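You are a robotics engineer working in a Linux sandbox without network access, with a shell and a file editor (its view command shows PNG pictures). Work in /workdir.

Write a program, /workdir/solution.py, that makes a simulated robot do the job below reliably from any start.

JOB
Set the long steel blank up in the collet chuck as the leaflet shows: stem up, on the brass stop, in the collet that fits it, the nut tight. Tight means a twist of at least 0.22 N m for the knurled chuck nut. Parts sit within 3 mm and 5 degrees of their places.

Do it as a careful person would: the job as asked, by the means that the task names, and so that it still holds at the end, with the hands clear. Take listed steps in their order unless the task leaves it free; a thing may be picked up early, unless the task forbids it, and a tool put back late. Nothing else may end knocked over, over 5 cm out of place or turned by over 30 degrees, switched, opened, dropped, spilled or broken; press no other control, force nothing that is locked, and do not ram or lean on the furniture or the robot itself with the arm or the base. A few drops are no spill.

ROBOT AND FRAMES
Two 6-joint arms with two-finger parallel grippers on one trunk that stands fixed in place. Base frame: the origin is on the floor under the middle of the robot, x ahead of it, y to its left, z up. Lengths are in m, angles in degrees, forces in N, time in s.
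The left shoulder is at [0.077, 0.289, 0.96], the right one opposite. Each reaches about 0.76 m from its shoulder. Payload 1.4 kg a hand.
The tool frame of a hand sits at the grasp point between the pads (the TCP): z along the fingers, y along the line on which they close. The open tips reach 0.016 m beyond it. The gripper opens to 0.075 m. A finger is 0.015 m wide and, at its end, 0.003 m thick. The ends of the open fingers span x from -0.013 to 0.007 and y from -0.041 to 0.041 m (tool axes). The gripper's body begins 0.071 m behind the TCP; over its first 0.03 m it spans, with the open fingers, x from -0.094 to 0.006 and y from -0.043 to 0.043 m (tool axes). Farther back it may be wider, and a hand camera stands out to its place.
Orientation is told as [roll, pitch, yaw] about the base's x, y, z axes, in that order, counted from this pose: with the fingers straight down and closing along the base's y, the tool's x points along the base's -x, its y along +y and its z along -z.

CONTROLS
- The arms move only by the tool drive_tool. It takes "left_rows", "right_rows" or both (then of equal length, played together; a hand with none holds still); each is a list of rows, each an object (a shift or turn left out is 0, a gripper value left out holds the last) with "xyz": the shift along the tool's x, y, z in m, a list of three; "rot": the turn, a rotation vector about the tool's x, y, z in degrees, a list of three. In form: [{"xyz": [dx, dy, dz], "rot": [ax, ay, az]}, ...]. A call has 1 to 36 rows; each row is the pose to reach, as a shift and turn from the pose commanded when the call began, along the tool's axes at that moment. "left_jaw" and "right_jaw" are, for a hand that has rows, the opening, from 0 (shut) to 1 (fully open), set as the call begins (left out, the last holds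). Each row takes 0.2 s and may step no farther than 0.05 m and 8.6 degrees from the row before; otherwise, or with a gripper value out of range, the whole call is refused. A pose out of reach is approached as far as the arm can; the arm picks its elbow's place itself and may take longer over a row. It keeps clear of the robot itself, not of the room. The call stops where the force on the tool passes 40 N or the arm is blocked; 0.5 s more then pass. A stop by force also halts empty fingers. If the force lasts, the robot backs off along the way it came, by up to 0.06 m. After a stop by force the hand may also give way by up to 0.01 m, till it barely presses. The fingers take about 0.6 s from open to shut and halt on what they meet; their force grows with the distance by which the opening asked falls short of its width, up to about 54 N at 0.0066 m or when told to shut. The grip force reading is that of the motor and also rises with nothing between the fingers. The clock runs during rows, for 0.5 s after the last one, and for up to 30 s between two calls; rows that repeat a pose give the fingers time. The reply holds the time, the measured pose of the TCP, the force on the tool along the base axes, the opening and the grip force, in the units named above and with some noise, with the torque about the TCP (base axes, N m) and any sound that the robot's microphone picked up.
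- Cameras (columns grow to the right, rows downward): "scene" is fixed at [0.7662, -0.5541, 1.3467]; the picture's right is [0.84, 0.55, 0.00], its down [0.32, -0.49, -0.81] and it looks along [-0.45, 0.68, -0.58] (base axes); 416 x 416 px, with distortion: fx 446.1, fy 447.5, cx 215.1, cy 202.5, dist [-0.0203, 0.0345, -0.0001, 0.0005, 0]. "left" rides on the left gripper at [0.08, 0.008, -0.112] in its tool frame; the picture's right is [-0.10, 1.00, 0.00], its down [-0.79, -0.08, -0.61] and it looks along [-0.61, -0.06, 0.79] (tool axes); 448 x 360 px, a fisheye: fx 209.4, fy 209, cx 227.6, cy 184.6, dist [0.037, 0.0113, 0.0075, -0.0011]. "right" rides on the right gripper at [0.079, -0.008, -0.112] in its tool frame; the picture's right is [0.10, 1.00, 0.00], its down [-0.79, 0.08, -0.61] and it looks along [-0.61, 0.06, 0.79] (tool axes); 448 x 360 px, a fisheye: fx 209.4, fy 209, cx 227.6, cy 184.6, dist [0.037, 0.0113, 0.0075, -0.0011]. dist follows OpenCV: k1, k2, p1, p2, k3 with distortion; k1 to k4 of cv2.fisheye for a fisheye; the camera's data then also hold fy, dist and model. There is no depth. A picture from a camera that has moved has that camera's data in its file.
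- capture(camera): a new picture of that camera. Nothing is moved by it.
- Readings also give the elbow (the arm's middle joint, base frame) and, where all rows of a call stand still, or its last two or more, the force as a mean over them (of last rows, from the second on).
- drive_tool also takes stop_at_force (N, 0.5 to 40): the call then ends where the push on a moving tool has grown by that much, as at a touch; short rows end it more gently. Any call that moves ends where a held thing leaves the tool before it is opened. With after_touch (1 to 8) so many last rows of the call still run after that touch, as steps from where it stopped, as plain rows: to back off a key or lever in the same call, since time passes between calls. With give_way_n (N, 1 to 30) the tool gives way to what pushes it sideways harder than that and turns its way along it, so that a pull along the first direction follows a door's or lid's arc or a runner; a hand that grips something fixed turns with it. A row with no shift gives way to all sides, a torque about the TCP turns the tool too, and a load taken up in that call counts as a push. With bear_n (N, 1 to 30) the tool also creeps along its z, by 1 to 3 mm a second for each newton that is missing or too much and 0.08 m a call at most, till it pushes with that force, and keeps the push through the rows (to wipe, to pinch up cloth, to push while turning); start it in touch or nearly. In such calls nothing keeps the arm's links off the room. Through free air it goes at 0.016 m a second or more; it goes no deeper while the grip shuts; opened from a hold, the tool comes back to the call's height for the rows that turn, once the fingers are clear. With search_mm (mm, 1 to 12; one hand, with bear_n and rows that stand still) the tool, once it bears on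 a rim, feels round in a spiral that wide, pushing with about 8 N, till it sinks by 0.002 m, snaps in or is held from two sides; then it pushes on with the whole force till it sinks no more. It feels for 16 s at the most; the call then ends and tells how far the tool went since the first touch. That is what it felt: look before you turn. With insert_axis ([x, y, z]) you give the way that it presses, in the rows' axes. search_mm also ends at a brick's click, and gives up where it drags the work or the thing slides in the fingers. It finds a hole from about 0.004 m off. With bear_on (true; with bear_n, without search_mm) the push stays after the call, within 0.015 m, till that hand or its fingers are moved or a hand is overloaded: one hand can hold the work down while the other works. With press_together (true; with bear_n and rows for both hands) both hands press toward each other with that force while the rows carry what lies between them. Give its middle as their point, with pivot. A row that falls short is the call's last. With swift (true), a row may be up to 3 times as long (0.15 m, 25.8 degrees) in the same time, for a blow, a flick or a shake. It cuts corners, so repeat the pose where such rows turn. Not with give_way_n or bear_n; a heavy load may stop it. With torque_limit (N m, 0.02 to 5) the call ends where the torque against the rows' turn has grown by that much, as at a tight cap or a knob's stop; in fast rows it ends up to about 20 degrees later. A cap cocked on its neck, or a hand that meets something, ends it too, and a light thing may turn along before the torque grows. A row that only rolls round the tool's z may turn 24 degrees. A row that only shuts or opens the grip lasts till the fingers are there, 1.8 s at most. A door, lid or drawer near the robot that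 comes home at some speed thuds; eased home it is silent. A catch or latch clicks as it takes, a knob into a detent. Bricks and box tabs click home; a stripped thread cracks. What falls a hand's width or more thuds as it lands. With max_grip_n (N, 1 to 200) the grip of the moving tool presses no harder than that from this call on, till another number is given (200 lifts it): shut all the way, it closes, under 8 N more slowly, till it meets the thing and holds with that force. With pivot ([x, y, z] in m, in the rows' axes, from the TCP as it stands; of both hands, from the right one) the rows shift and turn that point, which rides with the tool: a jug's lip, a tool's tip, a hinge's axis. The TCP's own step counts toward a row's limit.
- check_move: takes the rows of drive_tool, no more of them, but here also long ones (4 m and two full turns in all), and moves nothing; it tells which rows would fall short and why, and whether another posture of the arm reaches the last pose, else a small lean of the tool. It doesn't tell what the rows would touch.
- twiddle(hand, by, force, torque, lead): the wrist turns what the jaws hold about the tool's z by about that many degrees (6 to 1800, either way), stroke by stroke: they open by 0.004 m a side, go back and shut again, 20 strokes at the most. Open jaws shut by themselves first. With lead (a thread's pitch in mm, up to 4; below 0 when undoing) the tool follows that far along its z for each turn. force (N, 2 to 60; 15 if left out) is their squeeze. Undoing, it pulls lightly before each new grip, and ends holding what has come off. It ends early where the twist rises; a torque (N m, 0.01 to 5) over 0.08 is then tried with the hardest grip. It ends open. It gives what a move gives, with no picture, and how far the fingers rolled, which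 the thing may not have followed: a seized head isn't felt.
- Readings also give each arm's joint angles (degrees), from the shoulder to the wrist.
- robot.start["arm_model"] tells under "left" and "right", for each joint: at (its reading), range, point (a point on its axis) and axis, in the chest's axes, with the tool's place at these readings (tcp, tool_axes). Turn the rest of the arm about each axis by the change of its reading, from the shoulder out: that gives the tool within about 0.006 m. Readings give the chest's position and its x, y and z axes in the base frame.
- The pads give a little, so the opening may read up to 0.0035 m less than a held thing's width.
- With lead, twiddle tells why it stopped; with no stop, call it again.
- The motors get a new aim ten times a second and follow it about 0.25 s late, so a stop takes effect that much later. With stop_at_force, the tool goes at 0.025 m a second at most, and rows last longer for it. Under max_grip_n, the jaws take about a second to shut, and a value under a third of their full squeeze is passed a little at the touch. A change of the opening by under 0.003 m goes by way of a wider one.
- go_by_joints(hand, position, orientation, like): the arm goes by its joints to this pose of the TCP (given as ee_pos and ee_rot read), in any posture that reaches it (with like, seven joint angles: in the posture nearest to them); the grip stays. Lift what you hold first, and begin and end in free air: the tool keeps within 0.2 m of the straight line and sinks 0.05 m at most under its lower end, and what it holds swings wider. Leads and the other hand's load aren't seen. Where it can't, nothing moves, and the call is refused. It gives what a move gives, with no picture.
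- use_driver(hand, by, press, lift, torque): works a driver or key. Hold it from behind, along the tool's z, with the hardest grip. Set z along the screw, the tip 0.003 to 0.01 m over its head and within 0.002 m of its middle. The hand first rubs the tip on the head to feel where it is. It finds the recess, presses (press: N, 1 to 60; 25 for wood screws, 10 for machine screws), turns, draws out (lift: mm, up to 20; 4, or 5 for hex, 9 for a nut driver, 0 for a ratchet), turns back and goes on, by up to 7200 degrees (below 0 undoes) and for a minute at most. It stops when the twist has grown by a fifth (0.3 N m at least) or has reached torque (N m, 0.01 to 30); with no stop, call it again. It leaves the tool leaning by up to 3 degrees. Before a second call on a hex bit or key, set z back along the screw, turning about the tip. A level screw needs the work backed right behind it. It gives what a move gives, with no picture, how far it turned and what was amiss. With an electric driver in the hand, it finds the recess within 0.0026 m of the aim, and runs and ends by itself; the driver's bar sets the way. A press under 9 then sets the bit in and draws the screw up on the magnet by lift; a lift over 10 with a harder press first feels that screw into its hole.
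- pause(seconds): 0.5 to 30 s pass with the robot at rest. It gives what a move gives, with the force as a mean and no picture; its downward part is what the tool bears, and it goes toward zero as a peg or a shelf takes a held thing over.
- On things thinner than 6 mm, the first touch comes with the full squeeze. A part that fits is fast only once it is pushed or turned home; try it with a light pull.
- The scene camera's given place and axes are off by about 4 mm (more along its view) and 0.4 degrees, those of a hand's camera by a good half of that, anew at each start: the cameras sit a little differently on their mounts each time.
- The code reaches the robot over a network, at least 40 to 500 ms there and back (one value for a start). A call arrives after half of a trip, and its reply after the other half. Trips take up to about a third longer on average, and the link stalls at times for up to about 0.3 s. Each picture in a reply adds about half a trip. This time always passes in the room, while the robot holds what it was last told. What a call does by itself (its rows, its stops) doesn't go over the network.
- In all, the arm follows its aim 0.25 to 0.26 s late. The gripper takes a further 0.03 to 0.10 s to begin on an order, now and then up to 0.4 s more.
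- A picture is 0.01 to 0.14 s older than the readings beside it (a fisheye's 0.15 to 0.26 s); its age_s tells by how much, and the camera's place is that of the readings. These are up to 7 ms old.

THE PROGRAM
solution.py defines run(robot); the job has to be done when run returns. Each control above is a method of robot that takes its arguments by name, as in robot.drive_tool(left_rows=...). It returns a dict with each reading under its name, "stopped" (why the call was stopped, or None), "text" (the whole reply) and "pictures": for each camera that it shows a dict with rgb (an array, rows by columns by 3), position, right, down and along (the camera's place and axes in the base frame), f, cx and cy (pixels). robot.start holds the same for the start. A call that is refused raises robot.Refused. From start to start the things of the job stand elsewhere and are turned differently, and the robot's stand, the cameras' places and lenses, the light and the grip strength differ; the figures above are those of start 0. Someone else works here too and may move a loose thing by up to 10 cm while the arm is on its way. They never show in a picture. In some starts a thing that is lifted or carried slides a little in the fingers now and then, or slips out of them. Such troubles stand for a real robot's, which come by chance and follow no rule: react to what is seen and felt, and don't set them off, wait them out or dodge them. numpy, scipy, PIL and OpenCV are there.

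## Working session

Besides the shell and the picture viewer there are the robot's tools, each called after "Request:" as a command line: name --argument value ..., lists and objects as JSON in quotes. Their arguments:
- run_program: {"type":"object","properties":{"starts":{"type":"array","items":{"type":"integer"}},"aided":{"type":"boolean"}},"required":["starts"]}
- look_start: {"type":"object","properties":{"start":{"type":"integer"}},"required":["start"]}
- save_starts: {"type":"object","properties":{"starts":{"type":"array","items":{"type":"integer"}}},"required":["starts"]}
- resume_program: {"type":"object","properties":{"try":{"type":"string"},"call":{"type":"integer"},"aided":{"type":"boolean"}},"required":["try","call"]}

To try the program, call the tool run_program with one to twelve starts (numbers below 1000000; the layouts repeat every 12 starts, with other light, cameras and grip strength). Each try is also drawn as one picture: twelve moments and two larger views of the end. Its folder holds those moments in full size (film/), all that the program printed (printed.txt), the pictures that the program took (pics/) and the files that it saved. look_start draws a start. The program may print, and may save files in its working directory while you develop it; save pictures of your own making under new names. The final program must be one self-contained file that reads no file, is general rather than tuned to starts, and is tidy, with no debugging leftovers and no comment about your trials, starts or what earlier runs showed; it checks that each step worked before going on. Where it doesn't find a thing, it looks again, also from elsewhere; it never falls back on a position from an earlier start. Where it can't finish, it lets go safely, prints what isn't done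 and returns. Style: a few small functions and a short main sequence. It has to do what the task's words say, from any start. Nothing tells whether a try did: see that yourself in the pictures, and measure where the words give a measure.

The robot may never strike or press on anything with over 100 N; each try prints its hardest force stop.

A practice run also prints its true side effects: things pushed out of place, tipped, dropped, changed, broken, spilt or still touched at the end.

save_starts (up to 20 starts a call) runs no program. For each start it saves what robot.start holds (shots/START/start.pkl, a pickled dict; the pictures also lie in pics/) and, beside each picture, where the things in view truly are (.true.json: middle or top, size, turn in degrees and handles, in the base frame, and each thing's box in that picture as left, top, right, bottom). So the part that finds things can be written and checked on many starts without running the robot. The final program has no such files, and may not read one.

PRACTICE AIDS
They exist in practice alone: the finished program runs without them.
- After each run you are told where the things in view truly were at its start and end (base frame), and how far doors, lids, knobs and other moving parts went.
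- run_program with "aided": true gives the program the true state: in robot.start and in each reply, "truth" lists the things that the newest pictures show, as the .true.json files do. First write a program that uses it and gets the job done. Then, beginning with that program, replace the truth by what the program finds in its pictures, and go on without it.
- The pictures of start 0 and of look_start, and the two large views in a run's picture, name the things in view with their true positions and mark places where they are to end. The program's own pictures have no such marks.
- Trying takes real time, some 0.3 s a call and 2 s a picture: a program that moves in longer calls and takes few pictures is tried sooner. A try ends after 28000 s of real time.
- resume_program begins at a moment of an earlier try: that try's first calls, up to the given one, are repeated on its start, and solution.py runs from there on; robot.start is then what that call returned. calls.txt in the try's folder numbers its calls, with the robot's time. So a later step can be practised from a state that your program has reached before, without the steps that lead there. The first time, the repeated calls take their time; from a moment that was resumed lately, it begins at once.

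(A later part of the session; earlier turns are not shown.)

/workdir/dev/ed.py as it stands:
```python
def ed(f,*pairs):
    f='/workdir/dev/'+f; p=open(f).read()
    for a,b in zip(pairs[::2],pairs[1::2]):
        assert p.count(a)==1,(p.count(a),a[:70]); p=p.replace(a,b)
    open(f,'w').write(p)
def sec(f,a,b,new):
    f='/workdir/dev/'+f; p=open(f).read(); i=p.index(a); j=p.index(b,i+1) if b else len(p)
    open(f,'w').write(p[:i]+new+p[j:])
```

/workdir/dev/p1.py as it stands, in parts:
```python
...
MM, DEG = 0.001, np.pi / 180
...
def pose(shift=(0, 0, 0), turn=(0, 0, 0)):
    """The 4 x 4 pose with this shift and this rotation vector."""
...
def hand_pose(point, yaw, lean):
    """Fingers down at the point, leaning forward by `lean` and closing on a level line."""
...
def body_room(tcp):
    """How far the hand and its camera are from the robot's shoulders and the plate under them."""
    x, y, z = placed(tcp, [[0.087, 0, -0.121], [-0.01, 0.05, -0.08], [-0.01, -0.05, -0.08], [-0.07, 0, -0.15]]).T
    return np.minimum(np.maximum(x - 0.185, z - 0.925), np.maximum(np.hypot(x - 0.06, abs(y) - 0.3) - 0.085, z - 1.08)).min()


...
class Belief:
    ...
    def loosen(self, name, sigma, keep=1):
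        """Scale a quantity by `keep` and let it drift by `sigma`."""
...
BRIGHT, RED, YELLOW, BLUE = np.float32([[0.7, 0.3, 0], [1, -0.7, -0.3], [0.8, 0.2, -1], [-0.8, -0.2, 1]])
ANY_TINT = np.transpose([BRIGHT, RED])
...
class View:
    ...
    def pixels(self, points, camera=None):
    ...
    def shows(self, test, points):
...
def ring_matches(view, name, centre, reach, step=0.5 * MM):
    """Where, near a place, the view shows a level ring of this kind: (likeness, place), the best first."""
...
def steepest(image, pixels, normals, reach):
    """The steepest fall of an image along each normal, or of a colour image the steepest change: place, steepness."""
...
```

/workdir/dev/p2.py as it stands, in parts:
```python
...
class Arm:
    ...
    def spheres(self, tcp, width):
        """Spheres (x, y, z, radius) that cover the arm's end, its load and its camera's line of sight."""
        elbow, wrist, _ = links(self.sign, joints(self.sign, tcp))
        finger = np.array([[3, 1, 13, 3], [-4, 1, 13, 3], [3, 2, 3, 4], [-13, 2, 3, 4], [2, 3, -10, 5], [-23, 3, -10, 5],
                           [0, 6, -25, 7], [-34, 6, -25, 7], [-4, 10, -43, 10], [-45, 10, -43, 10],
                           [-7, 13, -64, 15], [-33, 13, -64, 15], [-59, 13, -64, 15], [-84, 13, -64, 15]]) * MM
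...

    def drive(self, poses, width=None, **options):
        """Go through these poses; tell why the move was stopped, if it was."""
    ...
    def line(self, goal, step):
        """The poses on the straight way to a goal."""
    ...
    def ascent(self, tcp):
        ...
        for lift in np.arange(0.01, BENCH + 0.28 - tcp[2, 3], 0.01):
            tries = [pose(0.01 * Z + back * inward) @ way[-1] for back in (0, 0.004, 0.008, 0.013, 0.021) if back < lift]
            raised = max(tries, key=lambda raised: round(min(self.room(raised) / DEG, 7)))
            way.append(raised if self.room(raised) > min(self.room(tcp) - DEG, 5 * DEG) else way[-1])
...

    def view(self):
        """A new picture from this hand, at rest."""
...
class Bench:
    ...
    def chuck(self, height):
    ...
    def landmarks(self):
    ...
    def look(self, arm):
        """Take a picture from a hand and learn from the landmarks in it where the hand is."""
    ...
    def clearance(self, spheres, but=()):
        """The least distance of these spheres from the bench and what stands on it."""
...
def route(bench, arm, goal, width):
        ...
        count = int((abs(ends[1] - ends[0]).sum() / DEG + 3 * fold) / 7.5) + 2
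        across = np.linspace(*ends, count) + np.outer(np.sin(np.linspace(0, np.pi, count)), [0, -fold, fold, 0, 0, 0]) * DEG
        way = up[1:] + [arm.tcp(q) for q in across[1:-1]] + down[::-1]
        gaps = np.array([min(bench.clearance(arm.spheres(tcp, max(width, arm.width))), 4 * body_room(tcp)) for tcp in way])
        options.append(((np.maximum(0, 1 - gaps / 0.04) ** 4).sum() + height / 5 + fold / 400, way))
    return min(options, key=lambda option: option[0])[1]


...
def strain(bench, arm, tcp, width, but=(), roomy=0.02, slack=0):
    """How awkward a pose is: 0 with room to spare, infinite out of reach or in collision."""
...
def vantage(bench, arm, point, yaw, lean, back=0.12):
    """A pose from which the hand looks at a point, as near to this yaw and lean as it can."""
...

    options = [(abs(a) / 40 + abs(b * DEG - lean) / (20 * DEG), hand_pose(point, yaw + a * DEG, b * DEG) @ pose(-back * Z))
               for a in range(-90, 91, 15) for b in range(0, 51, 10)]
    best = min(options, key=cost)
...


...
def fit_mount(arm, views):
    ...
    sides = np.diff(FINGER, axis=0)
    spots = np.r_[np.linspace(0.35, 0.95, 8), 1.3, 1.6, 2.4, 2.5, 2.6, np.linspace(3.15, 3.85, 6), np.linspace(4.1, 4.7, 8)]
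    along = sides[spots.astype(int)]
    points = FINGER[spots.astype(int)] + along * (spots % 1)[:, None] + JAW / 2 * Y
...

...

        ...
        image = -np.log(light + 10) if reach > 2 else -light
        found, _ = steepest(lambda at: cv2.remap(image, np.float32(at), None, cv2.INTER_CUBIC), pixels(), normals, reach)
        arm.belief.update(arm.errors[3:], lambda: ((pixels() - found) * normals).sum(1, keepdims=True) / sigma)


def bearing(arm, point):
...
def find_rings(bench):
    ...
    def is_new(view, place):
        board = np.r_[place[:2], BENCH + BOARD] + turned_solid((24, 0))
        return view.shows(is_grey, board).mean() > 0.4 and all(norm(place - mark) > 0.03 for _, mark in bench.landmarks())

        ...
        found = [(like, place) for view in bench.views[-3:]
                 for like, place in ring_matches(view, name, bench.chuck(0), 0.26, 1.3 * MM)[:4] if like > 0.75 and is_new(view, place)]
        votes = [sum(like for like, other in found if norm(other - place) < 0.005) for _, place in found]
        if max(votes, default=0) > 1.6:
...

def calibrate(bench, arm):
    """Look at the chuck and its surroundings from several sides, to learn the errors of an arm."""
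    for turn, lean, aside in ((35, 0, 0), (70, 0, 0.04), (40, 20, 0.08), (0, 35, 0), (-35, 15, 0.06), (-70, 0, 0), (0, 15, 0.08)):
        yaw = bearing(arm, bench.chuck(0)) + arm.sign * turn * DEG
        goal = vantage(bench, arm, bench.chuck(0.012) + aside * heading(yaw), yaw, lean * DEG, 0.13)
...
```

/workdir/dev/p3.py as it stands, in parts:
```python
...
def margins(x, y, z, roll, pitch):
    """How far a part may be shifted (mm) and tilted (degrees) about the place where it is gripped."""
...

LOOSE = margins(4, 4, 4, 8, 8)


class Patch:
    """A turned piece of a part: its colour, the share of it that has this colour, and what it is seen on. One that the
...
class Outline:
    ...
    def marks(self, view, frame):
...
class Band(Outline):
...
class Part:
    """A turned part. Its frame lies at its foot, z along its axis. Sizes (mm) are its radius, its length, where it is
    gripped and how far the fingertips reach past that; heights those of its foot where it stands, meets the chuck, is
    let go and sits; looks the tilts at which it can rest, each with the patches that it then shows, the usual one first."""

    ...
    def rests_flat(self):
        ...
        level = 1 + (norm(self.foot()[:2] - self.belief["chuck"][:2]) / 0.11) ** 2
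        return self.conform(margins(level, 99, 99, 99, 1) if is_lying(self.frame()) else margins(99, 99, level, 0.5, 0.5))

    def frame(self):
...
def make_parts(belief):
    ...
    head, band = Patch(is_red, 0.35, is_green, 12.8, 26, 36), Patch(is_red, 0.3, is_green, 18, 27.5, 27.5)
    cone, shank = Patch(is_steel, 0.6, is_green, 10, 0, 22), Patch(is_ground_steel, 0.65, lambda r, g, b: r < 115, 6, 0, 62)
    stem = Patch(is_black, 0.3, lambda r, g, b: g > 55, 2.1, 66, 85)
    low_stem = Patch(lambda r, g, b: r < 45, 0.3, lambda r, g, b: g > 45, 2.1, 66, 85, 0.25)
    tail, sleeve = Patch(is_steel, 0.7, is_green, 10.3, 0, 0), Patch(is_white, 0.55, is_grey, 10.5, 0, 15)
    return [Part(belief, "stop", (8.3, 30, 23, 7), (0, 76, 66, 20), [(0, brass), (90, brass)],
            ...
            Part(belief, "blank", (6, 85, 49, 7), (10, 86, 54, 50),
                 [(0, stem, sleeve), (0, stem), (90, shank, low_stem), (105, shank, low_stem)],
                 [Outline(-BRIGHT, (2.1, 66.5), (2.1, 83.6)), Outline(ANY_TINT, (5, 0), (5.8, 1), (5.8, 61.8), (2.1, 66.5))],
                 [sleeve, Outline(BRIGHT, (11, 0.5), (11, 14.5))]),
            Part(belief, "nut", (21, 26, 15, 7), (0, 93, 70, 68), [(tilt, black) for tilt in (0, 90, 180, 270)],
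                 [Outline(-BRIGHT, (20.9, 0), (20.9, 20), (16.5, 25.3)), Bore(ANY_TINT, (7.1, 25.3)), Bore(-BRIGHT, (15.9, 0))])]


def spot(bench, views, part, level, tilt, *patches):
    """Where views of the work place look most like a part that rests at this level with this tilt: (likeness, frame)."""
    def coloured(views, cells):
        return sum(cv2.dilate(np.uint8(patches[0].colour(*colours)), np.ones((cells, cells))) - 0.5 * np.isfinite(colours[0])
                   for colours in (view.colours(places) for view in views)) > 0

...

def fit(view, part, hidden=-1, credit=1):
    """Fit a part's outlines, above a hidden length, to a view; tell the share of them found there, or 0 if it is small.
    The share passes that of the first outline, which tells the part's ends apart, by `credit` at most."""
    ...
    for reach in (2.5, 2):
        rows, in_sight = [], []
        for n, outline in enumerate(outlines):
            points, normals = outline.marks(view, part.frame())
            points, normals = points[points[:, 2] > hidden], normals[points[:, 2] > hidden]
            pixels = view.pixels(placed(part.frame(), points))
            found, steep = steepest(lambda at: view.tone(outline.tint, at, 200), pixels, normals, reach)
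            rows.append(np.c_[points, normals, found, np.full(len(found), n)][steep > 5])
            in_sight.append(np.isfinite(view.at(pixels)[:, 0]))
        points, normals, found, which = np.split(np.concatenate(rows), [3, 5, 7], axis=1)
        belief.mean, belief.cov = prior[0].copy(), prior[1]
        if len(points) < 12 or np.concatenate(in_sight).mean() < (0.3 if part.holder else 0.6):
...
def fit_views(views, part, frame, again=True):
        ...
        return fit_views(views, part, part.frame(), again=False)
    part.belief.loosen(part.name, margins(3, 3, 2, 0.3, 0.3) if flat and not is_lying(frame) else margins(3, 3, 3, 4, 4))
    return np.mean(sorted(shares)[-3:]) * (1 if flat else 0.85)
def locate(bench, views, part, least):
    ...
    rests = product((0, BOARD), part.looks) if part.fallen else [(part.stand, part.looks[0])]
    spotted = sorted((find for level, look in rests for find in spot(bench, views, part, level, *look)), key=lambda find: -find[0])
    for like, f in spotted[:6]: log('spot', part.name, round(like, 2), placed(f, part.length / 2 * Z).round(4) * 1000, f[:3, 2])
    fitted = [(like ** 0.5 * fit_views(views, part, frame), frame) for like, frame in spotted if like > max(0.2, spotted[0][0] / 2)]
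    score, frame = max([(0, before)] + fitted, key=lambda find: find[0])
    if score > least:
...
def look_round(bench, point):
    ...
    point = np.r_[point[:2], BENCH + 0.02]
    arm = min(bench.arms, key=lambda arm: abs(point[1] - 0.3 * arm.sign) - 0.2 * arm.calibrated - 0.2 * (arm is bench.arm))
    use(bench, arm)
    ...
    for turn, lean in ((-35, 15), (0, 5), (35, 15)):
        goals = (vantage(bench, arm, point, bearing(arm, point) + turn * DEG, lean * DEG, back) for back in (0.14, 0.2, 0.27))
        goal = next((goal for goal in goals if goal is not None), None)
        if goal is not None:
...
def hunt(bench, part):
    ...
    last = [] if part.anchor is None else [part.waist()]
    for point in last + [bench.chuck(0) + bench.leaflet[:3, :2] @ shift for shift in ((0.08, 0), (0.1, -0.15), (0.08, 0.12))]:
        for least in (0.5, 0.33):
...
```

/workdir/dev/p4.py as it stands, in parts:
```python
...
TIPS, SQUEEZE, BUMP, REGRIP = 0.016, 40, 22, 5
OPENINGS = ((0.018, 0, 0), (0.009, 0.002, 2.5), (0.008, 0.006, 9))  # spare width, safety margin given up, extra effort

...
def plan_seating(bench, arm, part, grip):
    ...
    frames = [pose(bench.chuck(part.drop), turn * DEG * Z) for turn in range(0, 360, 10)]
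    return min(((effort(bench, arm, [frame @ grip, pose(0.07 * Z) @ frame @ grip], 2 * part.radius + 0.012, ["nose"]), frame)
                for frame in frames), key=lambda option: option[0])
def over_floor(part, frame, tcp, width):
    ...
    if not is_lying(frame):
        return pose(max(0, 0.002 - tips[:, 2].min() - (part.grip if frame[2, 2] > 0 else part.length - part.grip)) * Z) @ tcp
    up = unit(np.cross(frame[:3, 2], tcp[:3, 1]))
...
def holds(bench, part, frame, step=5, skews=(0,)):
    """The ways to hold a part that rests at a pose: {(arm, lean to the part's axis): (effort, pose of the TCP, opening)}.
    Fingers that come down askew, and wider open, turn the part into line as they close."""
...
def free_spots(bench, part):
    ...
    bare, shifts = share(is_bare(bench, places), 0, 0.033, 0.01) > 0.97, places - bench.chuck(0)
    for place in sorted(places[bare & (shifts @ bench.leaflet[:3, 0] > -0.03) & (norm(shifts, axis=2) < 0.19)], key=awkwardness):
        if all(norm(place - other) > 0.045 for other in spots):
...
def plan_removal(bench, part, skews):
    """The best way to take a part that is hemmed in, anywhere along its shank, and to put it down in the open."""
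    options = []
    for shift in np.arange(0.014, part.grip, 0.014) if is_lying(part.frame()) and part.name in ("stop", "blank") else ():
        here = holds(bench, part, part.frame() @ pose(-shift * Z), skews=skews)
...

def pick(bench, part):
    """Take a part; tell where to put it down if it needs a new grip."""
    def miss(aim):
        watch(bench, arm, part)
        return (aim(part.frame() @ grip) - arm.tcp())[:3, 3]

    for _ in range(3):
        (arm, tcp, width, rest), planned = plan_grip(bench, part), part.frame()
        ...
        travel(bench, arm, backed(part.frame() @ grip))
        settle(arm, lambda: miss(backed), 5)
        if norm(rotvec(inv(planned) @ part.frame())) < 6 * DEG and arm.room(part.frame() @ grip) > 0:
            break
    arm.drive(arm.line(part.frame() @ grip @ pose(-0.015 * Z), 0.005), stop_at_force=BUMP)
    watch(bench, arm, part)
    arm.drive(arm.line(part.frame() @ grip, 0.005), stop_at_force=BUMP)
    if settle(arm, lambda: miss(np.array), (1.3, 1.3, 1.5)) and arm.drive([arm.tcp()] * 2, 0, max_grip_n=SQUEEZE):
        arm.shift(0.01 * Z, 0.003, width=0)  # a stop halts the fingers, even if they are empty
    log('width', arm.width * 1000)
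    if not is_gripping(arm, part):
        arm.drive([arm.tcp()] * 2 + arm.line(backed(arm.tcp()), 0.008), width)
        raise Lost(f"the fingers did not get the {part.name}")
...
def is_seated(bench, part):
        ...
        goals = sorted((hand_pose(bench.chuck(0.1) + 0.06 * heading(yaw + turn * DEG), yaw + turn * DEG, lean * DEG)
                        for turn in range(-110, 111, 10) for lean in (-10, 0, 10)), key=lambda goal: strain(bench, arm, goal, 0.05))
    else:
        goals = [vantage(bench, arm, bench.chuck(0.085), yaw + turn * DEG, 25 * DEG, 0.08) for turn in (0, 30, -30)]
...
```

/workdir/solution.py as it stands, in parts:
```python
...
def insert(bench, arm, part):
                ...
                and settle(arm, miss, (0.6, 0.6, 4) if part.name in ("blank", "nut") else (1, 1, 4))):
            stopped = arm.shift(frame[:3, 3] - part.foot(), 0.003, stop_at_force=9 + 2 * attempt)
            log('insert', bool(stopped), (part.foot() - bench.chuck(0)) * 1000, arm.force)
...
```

```bash
cd /workdir/dev; cat > final.py <<'E'
import re, ast, builtins
src=''.join(open(f'/workdir/dev/p{i}.py').read() for i in (1,2,3,4))
out=[l for l in src.split('\n') if not re.search(r'(?<![.\w])(log|note_fit|note_held|log_truth)\(',l)]
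src='\n'.join(out).replace('stopped = arm.shift(frame','arm.shift(frame')
open('/workdir/solution.py','w').write(src)
tree=ast.parse(src)
names=[n for n in ast.walk(tree) if isinstance(n,ast.Name)]; loads={n.id for n in names if isinstance(n.ctx,ast.Load)}
attrs={n.attr for n in ast.walk(tree) if isinstance(n,ast.Attribute) and isinstance(n.ctx,ast.Load)}
defined={n.id for n in names if isinstance(n.ctx,ast.Store)}|{n.name for n in ast.walk(tree) if isinstance(n,(ast.FunctionDef,ast.ClassDef))}|{a.arg for a in ast.walk(tree) if isinstance(a,ast.arg)}|{(a.asname or a.name) for a in ast.walk(tree) if isinstance(a,ast.alias)}|{'trouble'}
print('undefined',loads-defined-set(dir(builtins)))
print('unused',{d for d in defined-loads-attrs if not d.startswith('_')})
print('unused attrs',{n.attr for n in ast.walk(tree) if isinstance(n,ast.Attribute) and isinstance(n.ctx,ast.Store)}-attrs)
for f in ast.walk(tree):
    if isinstance(f,ast.FunctionDef):
        N=[n for n in ast.walk(f) if isinstance(n,ast.Name)]
        u=({n.id for n in N if isinstance(n.ctx,ast.Store)}|{a.arg for a in f.args.args})-{n.id for n in N if isinstance(n.ctx,ast.Load)}-{'_','self','r','g','b'}
        if u: print(f.name,u)
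        if f.end_lineno-f.lineno>26: print('long',f.name,f.end_lineno-f.lineno)
L=src.split('\n'); print(len(L),'lines; over 120:',sum(len(l)>120 for l in L),'max',max(map(len,L)))
E
python3 final.py; awk 'length>120{print FILENAME":"FNR": "length}' ../solution.py | wc -l;  awk 'length>120{print $0}' ../solution.py | cut -c1-200 | head -70 | wc -c
```

```text
undefined set()
unused set()
unused attrs set()
long fit 32
long pick 29
1462 lines; over 120: 35 max 136
35
4403
```

```bash
cd /workdir/dev; cp ../solution.py /tmp/before.py; mkdir -p bak042; cp p?.py bak042; python3 - <<'E'
from ed import *
ed('p1.py',
'''    return np.minimum(np.maximum(x - 0.185, z - 0.925), np.maximum(np.hypot(x - 0.06, abs(y) - 0.3) - 0.085, z - 1.08)).min()''',
'''    return np.minimum(np.maximum(x - 0.185, z - 0.925),
                      np.maximum(np.hypot(x - 0.06, abs(y) - 0.3) - 0.085, z - 1.08)).min()''')
ed('p2.py',
'''        finger = np.array([[3, 1, 13, 3], [-4, 1, 13, 3], [3, 2, 3, 4], [-13, 2, 3, 4], [2, 3, -10, 5], [-23, 3, -10, 5],
                           [0, 6, -25, 7], [-34, 6, -25, 7], [-4, 10, -43, 10], [-45, 10, -43, 10],''',
'''        finger = np.array([[3, 1, 13, 3], [-4, 1, 13, 3], [3, 2, 3, 4], [-13, 2, 3, 4], [2, 3, -10, 5],
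                           [-23, 3, -10, 5], [0, 6, -25, 7], [-34, 6, -25, 7], [-4, 10, -43, 10], [-45, 10, -43, 10],''',
'''            tries = [pose(0.01 * Z + back * inward) @ way[-1] for back in (0, 0.004, 0.008, 0.013, 0.021) if back < lift]''',
'''            tries = [pose(0.01 * Z + back * inward) @ way[-1]
                     for back in (0, 0.004, 0.008, 0.013, 0.021) if back < lift]''',
'''        across = np.linspace(*ends, count) + np.outer(np.sin(np.linspace(0, np.pi, count)), [0, -fold, fold, 0, 0, 0]) * DEG''',
'''        across = (np.linspace(*ends, count)
                  + np.outer(np.sin(np.linspace(0, np.pi, count)), [0, -fold, fold, 0, 0, 0]) * DEG)''',
'''        gaps = np.array([min(bench.clearance(arm.spheres(tcp, max(width, arm.width))), 4 * body_room(tcp)) for tcp in way])''',
'''        gaps = np.array([min(bench.clearance(arm.spheres(tcp, max(width, arm.width))), 4 * body_room(tcp))
                         for tcp in way])''',
'''    options = [(abs(a) / 40 + abs(b * DEG - lean) / (20 * DEG), hand_pose(point, yaw + a * DEG, b * DEG) @ pose(-back * Z))''',
'''    options = [(abs(a) / 40 + abs(b * DEG - lean) / (20 * DEG),
                hand_pose(point, yaw + a * DEG, b * DEG) @ pose(-back * Z))''',
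'''    spots = np.r_[np.linspace(0.35, 0.95, 8), 1.3, 1.6, 2.4, 2.5, 2.6, np.linspace(3.15, 3.85, 6), np.linspace(4.1, 4.7, 8)]''',
'''    spots = np.r_[np.linspace(0.35, 0.95, 8), 1.3, 1.6, 2.4, 2.5, 2.6,
                  np.linspace(3.15, 3.85, 6), np.linspace(4.1, 4.7, 8)]''',
'''        found, _ = steepest(lambda at: cv2.remap(image, np.float32(at), None, cv2.INTER_CUBIC), pixels(), normals, reach)''',
'''        found, _ = steepest(lambda at: cv2.remap(image, np.float32(at), None, cv2.INTER_CUBIC),
                            pixels(), normals, reach)''',
'''        return view.shows(is_grey, board).mean() > 0.4 and all(norm(place - mark) > 0.03 for _, mark in bench.landmarks())''',
'''        return (view.shows(is_grey, board).mean() > 0.4
                and all(norm(place - mark) > 0.03 for _, mark in bench.landmarks()))''',
'''                 for like, place in ring_matches(view, name, bench.chuck(0), 0.26, 1.3 * MM)[:4] if like > 0.75 and is_new(view, place)]''',
'''                 for like, place in ring_matches(view, name, bench.chuck(0), 0.26, 1.3 * MM)[:4]
                 if like > 0.75 and is_new(view, place)]''',
'''    for turn, lean, aside in ((35, 0, 0), (70, 0, 0.04), (40, 20, 0.08), (0, 35, 0), (-35, 15, 0.06), (-70, 0, 0), (0, 15, 0.08)):''',
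'''    for turn, lean, aside in ((35, 0, 0), (70, 0, 0.04), (40, 20, 0.08), (0, 35, 0),
                              (-35, 15, 0.06), (-70, 0, 0), (0, 15, 0.08)):''')
ed('p3.py',
'''    gripped and how far the fingertips reach past that; heights those of its foot where it stands, meets the chuck, is
    let go and sits; looks the tilts at which it can rest, each with the patches that it then shows, the usual one first."""''',
'''    gripped and how far the fingertips reach past that. Heights are those of its foot where it stands, meets the chuck,
    is let go and sits. Looks are the tilts at which it can rest, the usual one first, each with the patches that it
    then shows."""''',
'''        return self.conform(margins(level, 99, 99, 99, 1) if is_lying(self.frame()) else margins(99, 99, level, 0.5, 0.5))''',
'''        return self.conform(margins(level, 99, 99, 99, 1) if is_lying(self.frame())
                            else margins(99, 99, level, 0.5, 0.5))''',
'''    cone, shank = Patch(is_steel, 0.6, is_green, 10, 0, 22), Patch(is_ground_steel, 0.65, lambda r, g, b: r < 115, 6, 0, 62)
''','''    cone, tail = Patch(is_steel, 0.6, is_green, 10, 0, 22), Patch(is_steel, 0.7, is_green, 10.3, 0, 0)
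    shank = Patch(is_ground_steel, 0.65, lambda r, g, b: r < 115, 6, 0, 62)
''',
'''    tail, sleeve = Patch(is_steel, 0.7, is_green, 10.3, 0, 0), Patch(is_white, 0.55, is_grey, 10.5, 0, 15)''',
'''    sleeve = Patch(is_white, 0.55, is_grey, 10.5, 0, 15)''',
'''                 [Outline(-BRIGHT, (2.1, 66.5), (2.1, 83.6)), Outline(ANY_TINT, (5, 0), (5.8, 1), (5.8, 61.8), (2.1, 66.5))],''',
'''                 [Outline(-BRIGHT, (2.1, 66.5), (2.1, 83.6)),
                  Outline(ANY_TINT, (5, 0), (5.8, 1), (5.8, 61.8), (2.1, 66.5))],''',
'''                 [Outline(-BRIGHT, (20.9, 0), (20.9, 20), (16.5, 25.3)), Bore(ANY_TINT, (7.1, 25.3)), Bore(-BRIGHT, (15.9, 0))])]''',
'''                 [Outline(-BRIGHT, (20.9, 0), (20.9, 20), (16.5, 25.3)),
                  Bore(ANY_TINT, (7.1, 25.3)), Bore(-BRIGHT, (15.9, 0))])]''',
'''    """Where views of the work place look most like a part that rests at this level with this tilt: (likeness, frame)."""''',
'''    """Where the views look most like a part that rests at this level with this tilt: (likeness, frame)."""''',
'''        return sum(cv2.dilate(np.uint8(patches[0].colour(*colours)), np.ones((cells, cells))) - 0.5 * np.isfinite(colours[0])
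                   for colours in (view.colours(places) for view in views)) > 0''',
'''        return sum(cv2.dilate(np.uint8(patches[0].colour(*colours)), np.ones((cells, cells)))
                   - 0.5 * np.isfinite(colours[0]) for colours in (view.colours(places) for view in views)) > 0''',
'''    """Fit a part's outlines, above a hidden length, to a view; tell the share of them found there, or 0 if it is small.''',
'''    """Fit a part's outlines, above a hidden length, to a view; tell the share of them found, or 0 if it is small.''',
'''    part.belief.loosen(part.name, margins(3, 3, 2, 0.3, 0.3) if flat and not is_lying(frame) else margins(3, 3, 3, 4, 4))''',
'''    upright = flat and not is_lying(frame)
    part.belief.loosen(part.name, margins(3, 3, 2, 0.3, 0.3) if upright else margins(3, 3, 3, 4, 4))''',
'''    spotted = sorted((find for level, look in rests for find in spot(bench, views, part, level, *look)), key=lambda find: -find[0])''',
'''    spotted = sorted((find for level, look in rests for find in spot(bench, views, part, level, *look)),
                     key=lambda find: -find[0])''',
'''    fitted = [(like ** 0.5 * fit_views(views, part, frame), frame) for like, frame in spotted if like > max(0.2, spotted[0][0] / 2)]''',
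'''    fitted = [(like ** 0.5 * fit_views(views, part, frame), frame)
              for like, frame in spotted if like > max(0.2, spotted[0][0] / 2)]''',
'''    arm = min(bench.arms, key=lambda arm: abs(point[1] - 0.3 * arm.sign) - 0.2 * arm.calibrated - 0.2 * (arm is bench.arm))''',
'''    arm = min(bench.arms, key=lambda arm: abs(point[1] - arm.shoulder[1]) - 0.2 * (arm.calibrated + (arm is bench.arm)))''',
'''        goals = (vantage(bench, arm, point, bearing(arm, point) + turn * DEG, lean * DEG, back) for back in (0.14, 0.2, 0.27))''',
'''        goals = (vantage(bench, arm, point, bearing(arm, point) + turn * DEG, lean * DEG, back)
                 for back in (0.14, 0.2, 0.27))''',
'''    for point in last + [bench.chuck(0) + bench.leaflet[:3, :2] @ shift for shift in ((0.08, 0), (0.1, -0.15), (0.08, 0.12))]:''',
'''    around = [bench.chuck(0) + bench.leaflet[:3, :2] @ shift for shift in ((0.08, 0), (0.1, -0.15), (0.08, 0.12))]
    for point in last + around:''')
ed('p4.py',
'''OPENINGS = ((0.018, 0, 0), (0.009, 0.002, 2.5), (0.008, 0.006, 9))  # spare width, safety margin given up, extra effort''',
'''OPENINGS = ((0.018, 0, 0), (0.009, 0.002, 2.5), (0.008, 0.006, 9))  # spare width, clearance given up, extra effort''',
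'''    return min(((effort(bench, arm, [frame @ grip, pose(0.07 * Z) @ frame @ grip], 2 * part.radius + 0.012, ["nose"]), frame)''',
'''    width = 2 * part.radius + 0.012
    return min(((effort(bench, arm, [frame @ grip, pose(0.07 * Z) @ frame @ grip], width, ["nose"]), frame)''',
'''        return pose(max(0, 0.002 - tips[:, 2].min() - (part.grip if frame[2, 2] > 0 else part.length - part.grip)) * Z) @ tcp''',
'''        height = part.grip if frame[2, 2] > 0 else part.length - part.grip
        return pose(max(0, 0.002 - tips[:, 2].min() - height) * Z) @ tcp''',
'''    """The ways to hold a part that rests at a pose: {(arm, lean to the part's axis): (effort, pose of the TCP, opening)}.''',
'''    """The ways to hold a part that rests at a pose: {(arm, lean to its axis): (effort, pose of the TCP, opening)}.''',
'''    for place in sorted(places[bare & (shifts @ bench.leaflet[:3, 0] > -0.03) & (norm(shifts, axis=2) < 0.19)], key=awkwardness):''',
'''    handy = (shifts @ bench.leaflet[:3, 0] > -0.03) & (norm(shifts, axis=2) < 0.19)
    for place in sorted(places[bare & handy], key=awkwardness):''',
'''    options = []
    for shift in np.arange(0.014, part.grip, 0.014) if is_lying(part.frame()) and part.name in ("stop", "blank") else ():''',
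'''    options, has_shank = [], part.name in ("stop", "blank")
    for shift in np.arange(0.014, part.grip, 0.014) if has_shank and is_lying(part.frame()) else ():''',
'''                        for turn in range(-110, 111, 10) for lean in (-10, 0, 10)), key=lambda goal: strain(bench, arm, goal, 0.05))''',
'''                        for turn in range(-110, 111, 10) for lean in (-10, 0, 10)),
                       key=lambda goal: strain(bench, arm, goal, 0.05))''')
E
python3 final.py; awk 'length>120{print FNR": "$0}' ../solution.py; grep -n "calibrated =" ../solution.py
```

```text
undefined set()
unused set()
unused attrs set()
long fit 32
long pick 29
1486 lines; over 120: 5 max 125
654:     for turn, lean, aside in ((0, 0, 0.03), (40, 0, 0.03), (-40, 0, 0.03), (20, 0, 0.05), (-20, 0, 0.05), (0, 10, -0.02)):
814:         here, onward, beyond = (view.pixels(placed(frame, at)) for at in (points, points + np.cross(Z, points) / 99, across))
1166:     attitudes = [attitude for tilt in {look[0] for look in part.looks} - {105} for attitude in part.attitudes(tilt, 0)[::2]]
1168:     return [holds(bench, part, frame @ pose(-shift * Z), 15) for frame in frames if is_bare(bench, frame[None, :3, 3])[0]]
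1209:     """Look at a part that rests somewhere; it must still be there. Other things may hide one that lies at the fingers."""
697:    arm.calibrated = arm.sightings > 10
```

```bash
cd /workdir/dev; python3 - <<'E'
from ed import *
ed('p2.py','''    for turn, lean, aside in ((0, 0, 0.03), (40, 0, 0.03), (-40, 0, 0.03), (20, 0, 0.05), (-20, 0, 0.05), (0, 10, -0.02)):''',
'''    for turn, lean, aside in ((0, 0, 0.03), (40, 0, 0.03), (-40, 0, 0.03),
                              (20, 0, 0.05), (-20, 0, 0.05), (0, 10, -0.02)):''')
ed('p3.py','''        here, onward, beyond = (view.pixels(placed(frame, at)) for at in (points, points + np.cross(Z, points) / 99, across))''',
'''        here, onward, beyond = (view.pixels(placed(frame, at))
                                for at in (points, points + np.cross(Z, points) / 99, across))''',
'''LOOSE = margins(4, 4, 4, 8, 8)
''','''LOOSE = margins(4, 4, 4, 8, 8)
PROPPED = 105  # the tilt of a lying blank whose foot rests on something
''','(105, shank, low_stem)','(PROPPED, shank, low_stem)',
'''def fit(view, part, hidden=-1, credit=1):''','''def edges(view, part, outlines, hidden, reach):
    """The edges in a view along a part's outlines: their points of the part, normals, pixels and outline numbers; and,
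    for each outline, which of its points are in sight."""
    rows, in_sight = [], []
    for n, outline in enumerate(outlines):
        points, normals = outline.marks(view, part.frame())
        points, normals = points[points[:, 2] > hidden], normals[points[:, 2] > hidden]
        pixels = view.pixels(placed(part.frame(), points))
        found, steep = steepest(lambda at: view.tone(outline.tint, at, 200), pixels, normals, reach)
        rows.append(np.c_[points, normals, found, np.full(len(found), n)][steep > 5])
        in_sight.append(np.isfinite(view.at(pixels)[:, 0]))
    return *np.split(np.concatenate(rows), [3, 5, 7], axis=1), in_sight


def fit(view, part, hidden=-1, credit=1):''',
'''        rows, in_sight = [], []
        for n, outline in enumerate(outlines):
            points, normals = outline.marks(view, part.frame())
            points, normals = points[points[:, 2] > hidden], normals[points[:, 2] > hidden]
            pixels = view.pixels(placed(part.frame(), points))
            found, steep = steepest(lambda at: view.tone(outline.tint, at, 200), pixels, normals, reach)
            rows.append(np.c_[points, normals, found, np.full(len(found), n)][steep > 5])
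            in_sight.append(np.isfinite(view.at(pixels)[:, 0]))
        points, normals, found, which = np.split(np.concatenate(rows), [3, 5, 7], axis=1)
''','''        points, normals, found, which, in_sight = edges(view, part, outlines, hidden, reach)
''')
ed('p4.py','''    attitudes = [attitude for tilt in {look[0] for look in part.looks} - {105} for attitude in part.attitudes(tilt, 0)[::2]]''',
'''    tilts = {look[0] for look in part.looks} - {PROPPED}
    attitudes = [attitude for tilt in tilts for attitude in part.attitudes(tilt, 0)[::2]]''',
'''    return [holds(bench, part, frame @ pose(-shift * Z), 15) for frame in frames if is_bare(bench, frame[None, :3, 3])[0]]''',
'''    return [holds(bench, part, frame @ pose(-shift * Z), 15)
            for frame in frames if is_bare(bench, frame[None, :3, 3])[0]]''',
'''    """Look at a part that rests somewhere; it must still be there. Other things may hide one that lies at the fingers."""''',
'''    """Look at a part at rest; it must still be there. Other things may hide one that lies at the fingers."""''',
'''def pick(bench, part):
    """Take a part; tell where to put it down if it needs a new grip."""
    def miss(aim):
        watch(bench, arm, part)
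        return (aim(part.frame() @ grip) - arm.tcp())[:3, 3]

    for _ in range(3):''','''def approach(bench, part):
    """Bring a hand up to a part, planning anew if it lies otherwise than it seemed. Tell the arm, its grip in the
    part's frame, its opening and where to put the part down if it needs a new grip."""
    def miss():
        watch(bench, arm, part)
        return (backed(part.frame() @ grip) - arm.tcp())[:3, 3]

    for _ in range(3):''',
'''        settle(arm, lambda: miss(backed), 5)
''','''        settle(arm, miss, 5)
''',
'''            break
    arm.drive(arm.line(part.frame() @ grip @ pose(-0.015 * Z), 0.005), stop_at_force=BUMP)''','''            break
    return arm, grip, width, rest


def pick(bench, part):
    """Take a part; tell where to put it down if it needs a new grip."""
    def miss():
        watch(bench, arm, part)
        return (part.frame() @ grip - arm.tcp())[:3, 3]

    arm, grip, width, rest = approach(bench, part)
    arm.drive(arm.line(part.frame() @ grip @ pose(-0.015 * Z), 0.005), stop_at_force=BUMP)''',
'settle(arm, lambda: miss(np.array), (1.3, 1.3, 1.5))','settle(arm, miss, (1.3, 1.3, 1.5))')
E
python3 final.py; python3 --version; grep -n "log\b\|note_\|print(\|truth\|open(" ../solution.py
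```

```text
undefined set()
unused set()
unused attrs set()
1508 lines; over 120: 0 max 120
Python 3.13.15
246:        return np.log((np.maximum(self.at(pixels), 0) + floor) / (80 + floor)) @ tint * (80 + floor)
642:        image = -np.log(light + 10) if reach > 2 else -light
1408:            print(trouble)
1479:    print(f"The nut went down by {np.ptp(levels) / MM:.1f} mm and bore {max(twists):.2f} N m.")
1503:        print(f"Stopped, since {trouble}. Not done: {', '.join(undone)}.")
1507:        print(f"The hands are not clear, since {trouble}.")
```

```bash
cd /workdir/dev; python3 - <<'E'
from ed import *
ed('p4.py','''    if settle(arm, miss, (1.3, 1.3, 1.5)) and arm.drive([arm.tcp()] * 2, 0, max_grip_n=SQUEEZE):
        arm.shift(0.01 * Z, 0.003, width=0)  # a stop halts the fingers, even if they are empty
''','''    closed = settle(arm, miss, (1.3, 1.3, 1.5)) and not arm.drive([arm.tcp()] * 2, 0, max_grip_n=SQUEEZE)
''','''    if not is_gripping(arm, part):
        arm.drive([arm.tcp()] * 2 + arm.line''','''    if not (closed and is_gripping(arm, part)):
        arm.drive([arm.tcp()] * 2 + arm.line''')
E
python3 final.py; mkdir -p bak043; cp p?.py ../solution.py bak043
```

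```text
undefined set()
unused set()
unused attrs set()
1507 lines; over 120: 0 max 120
```

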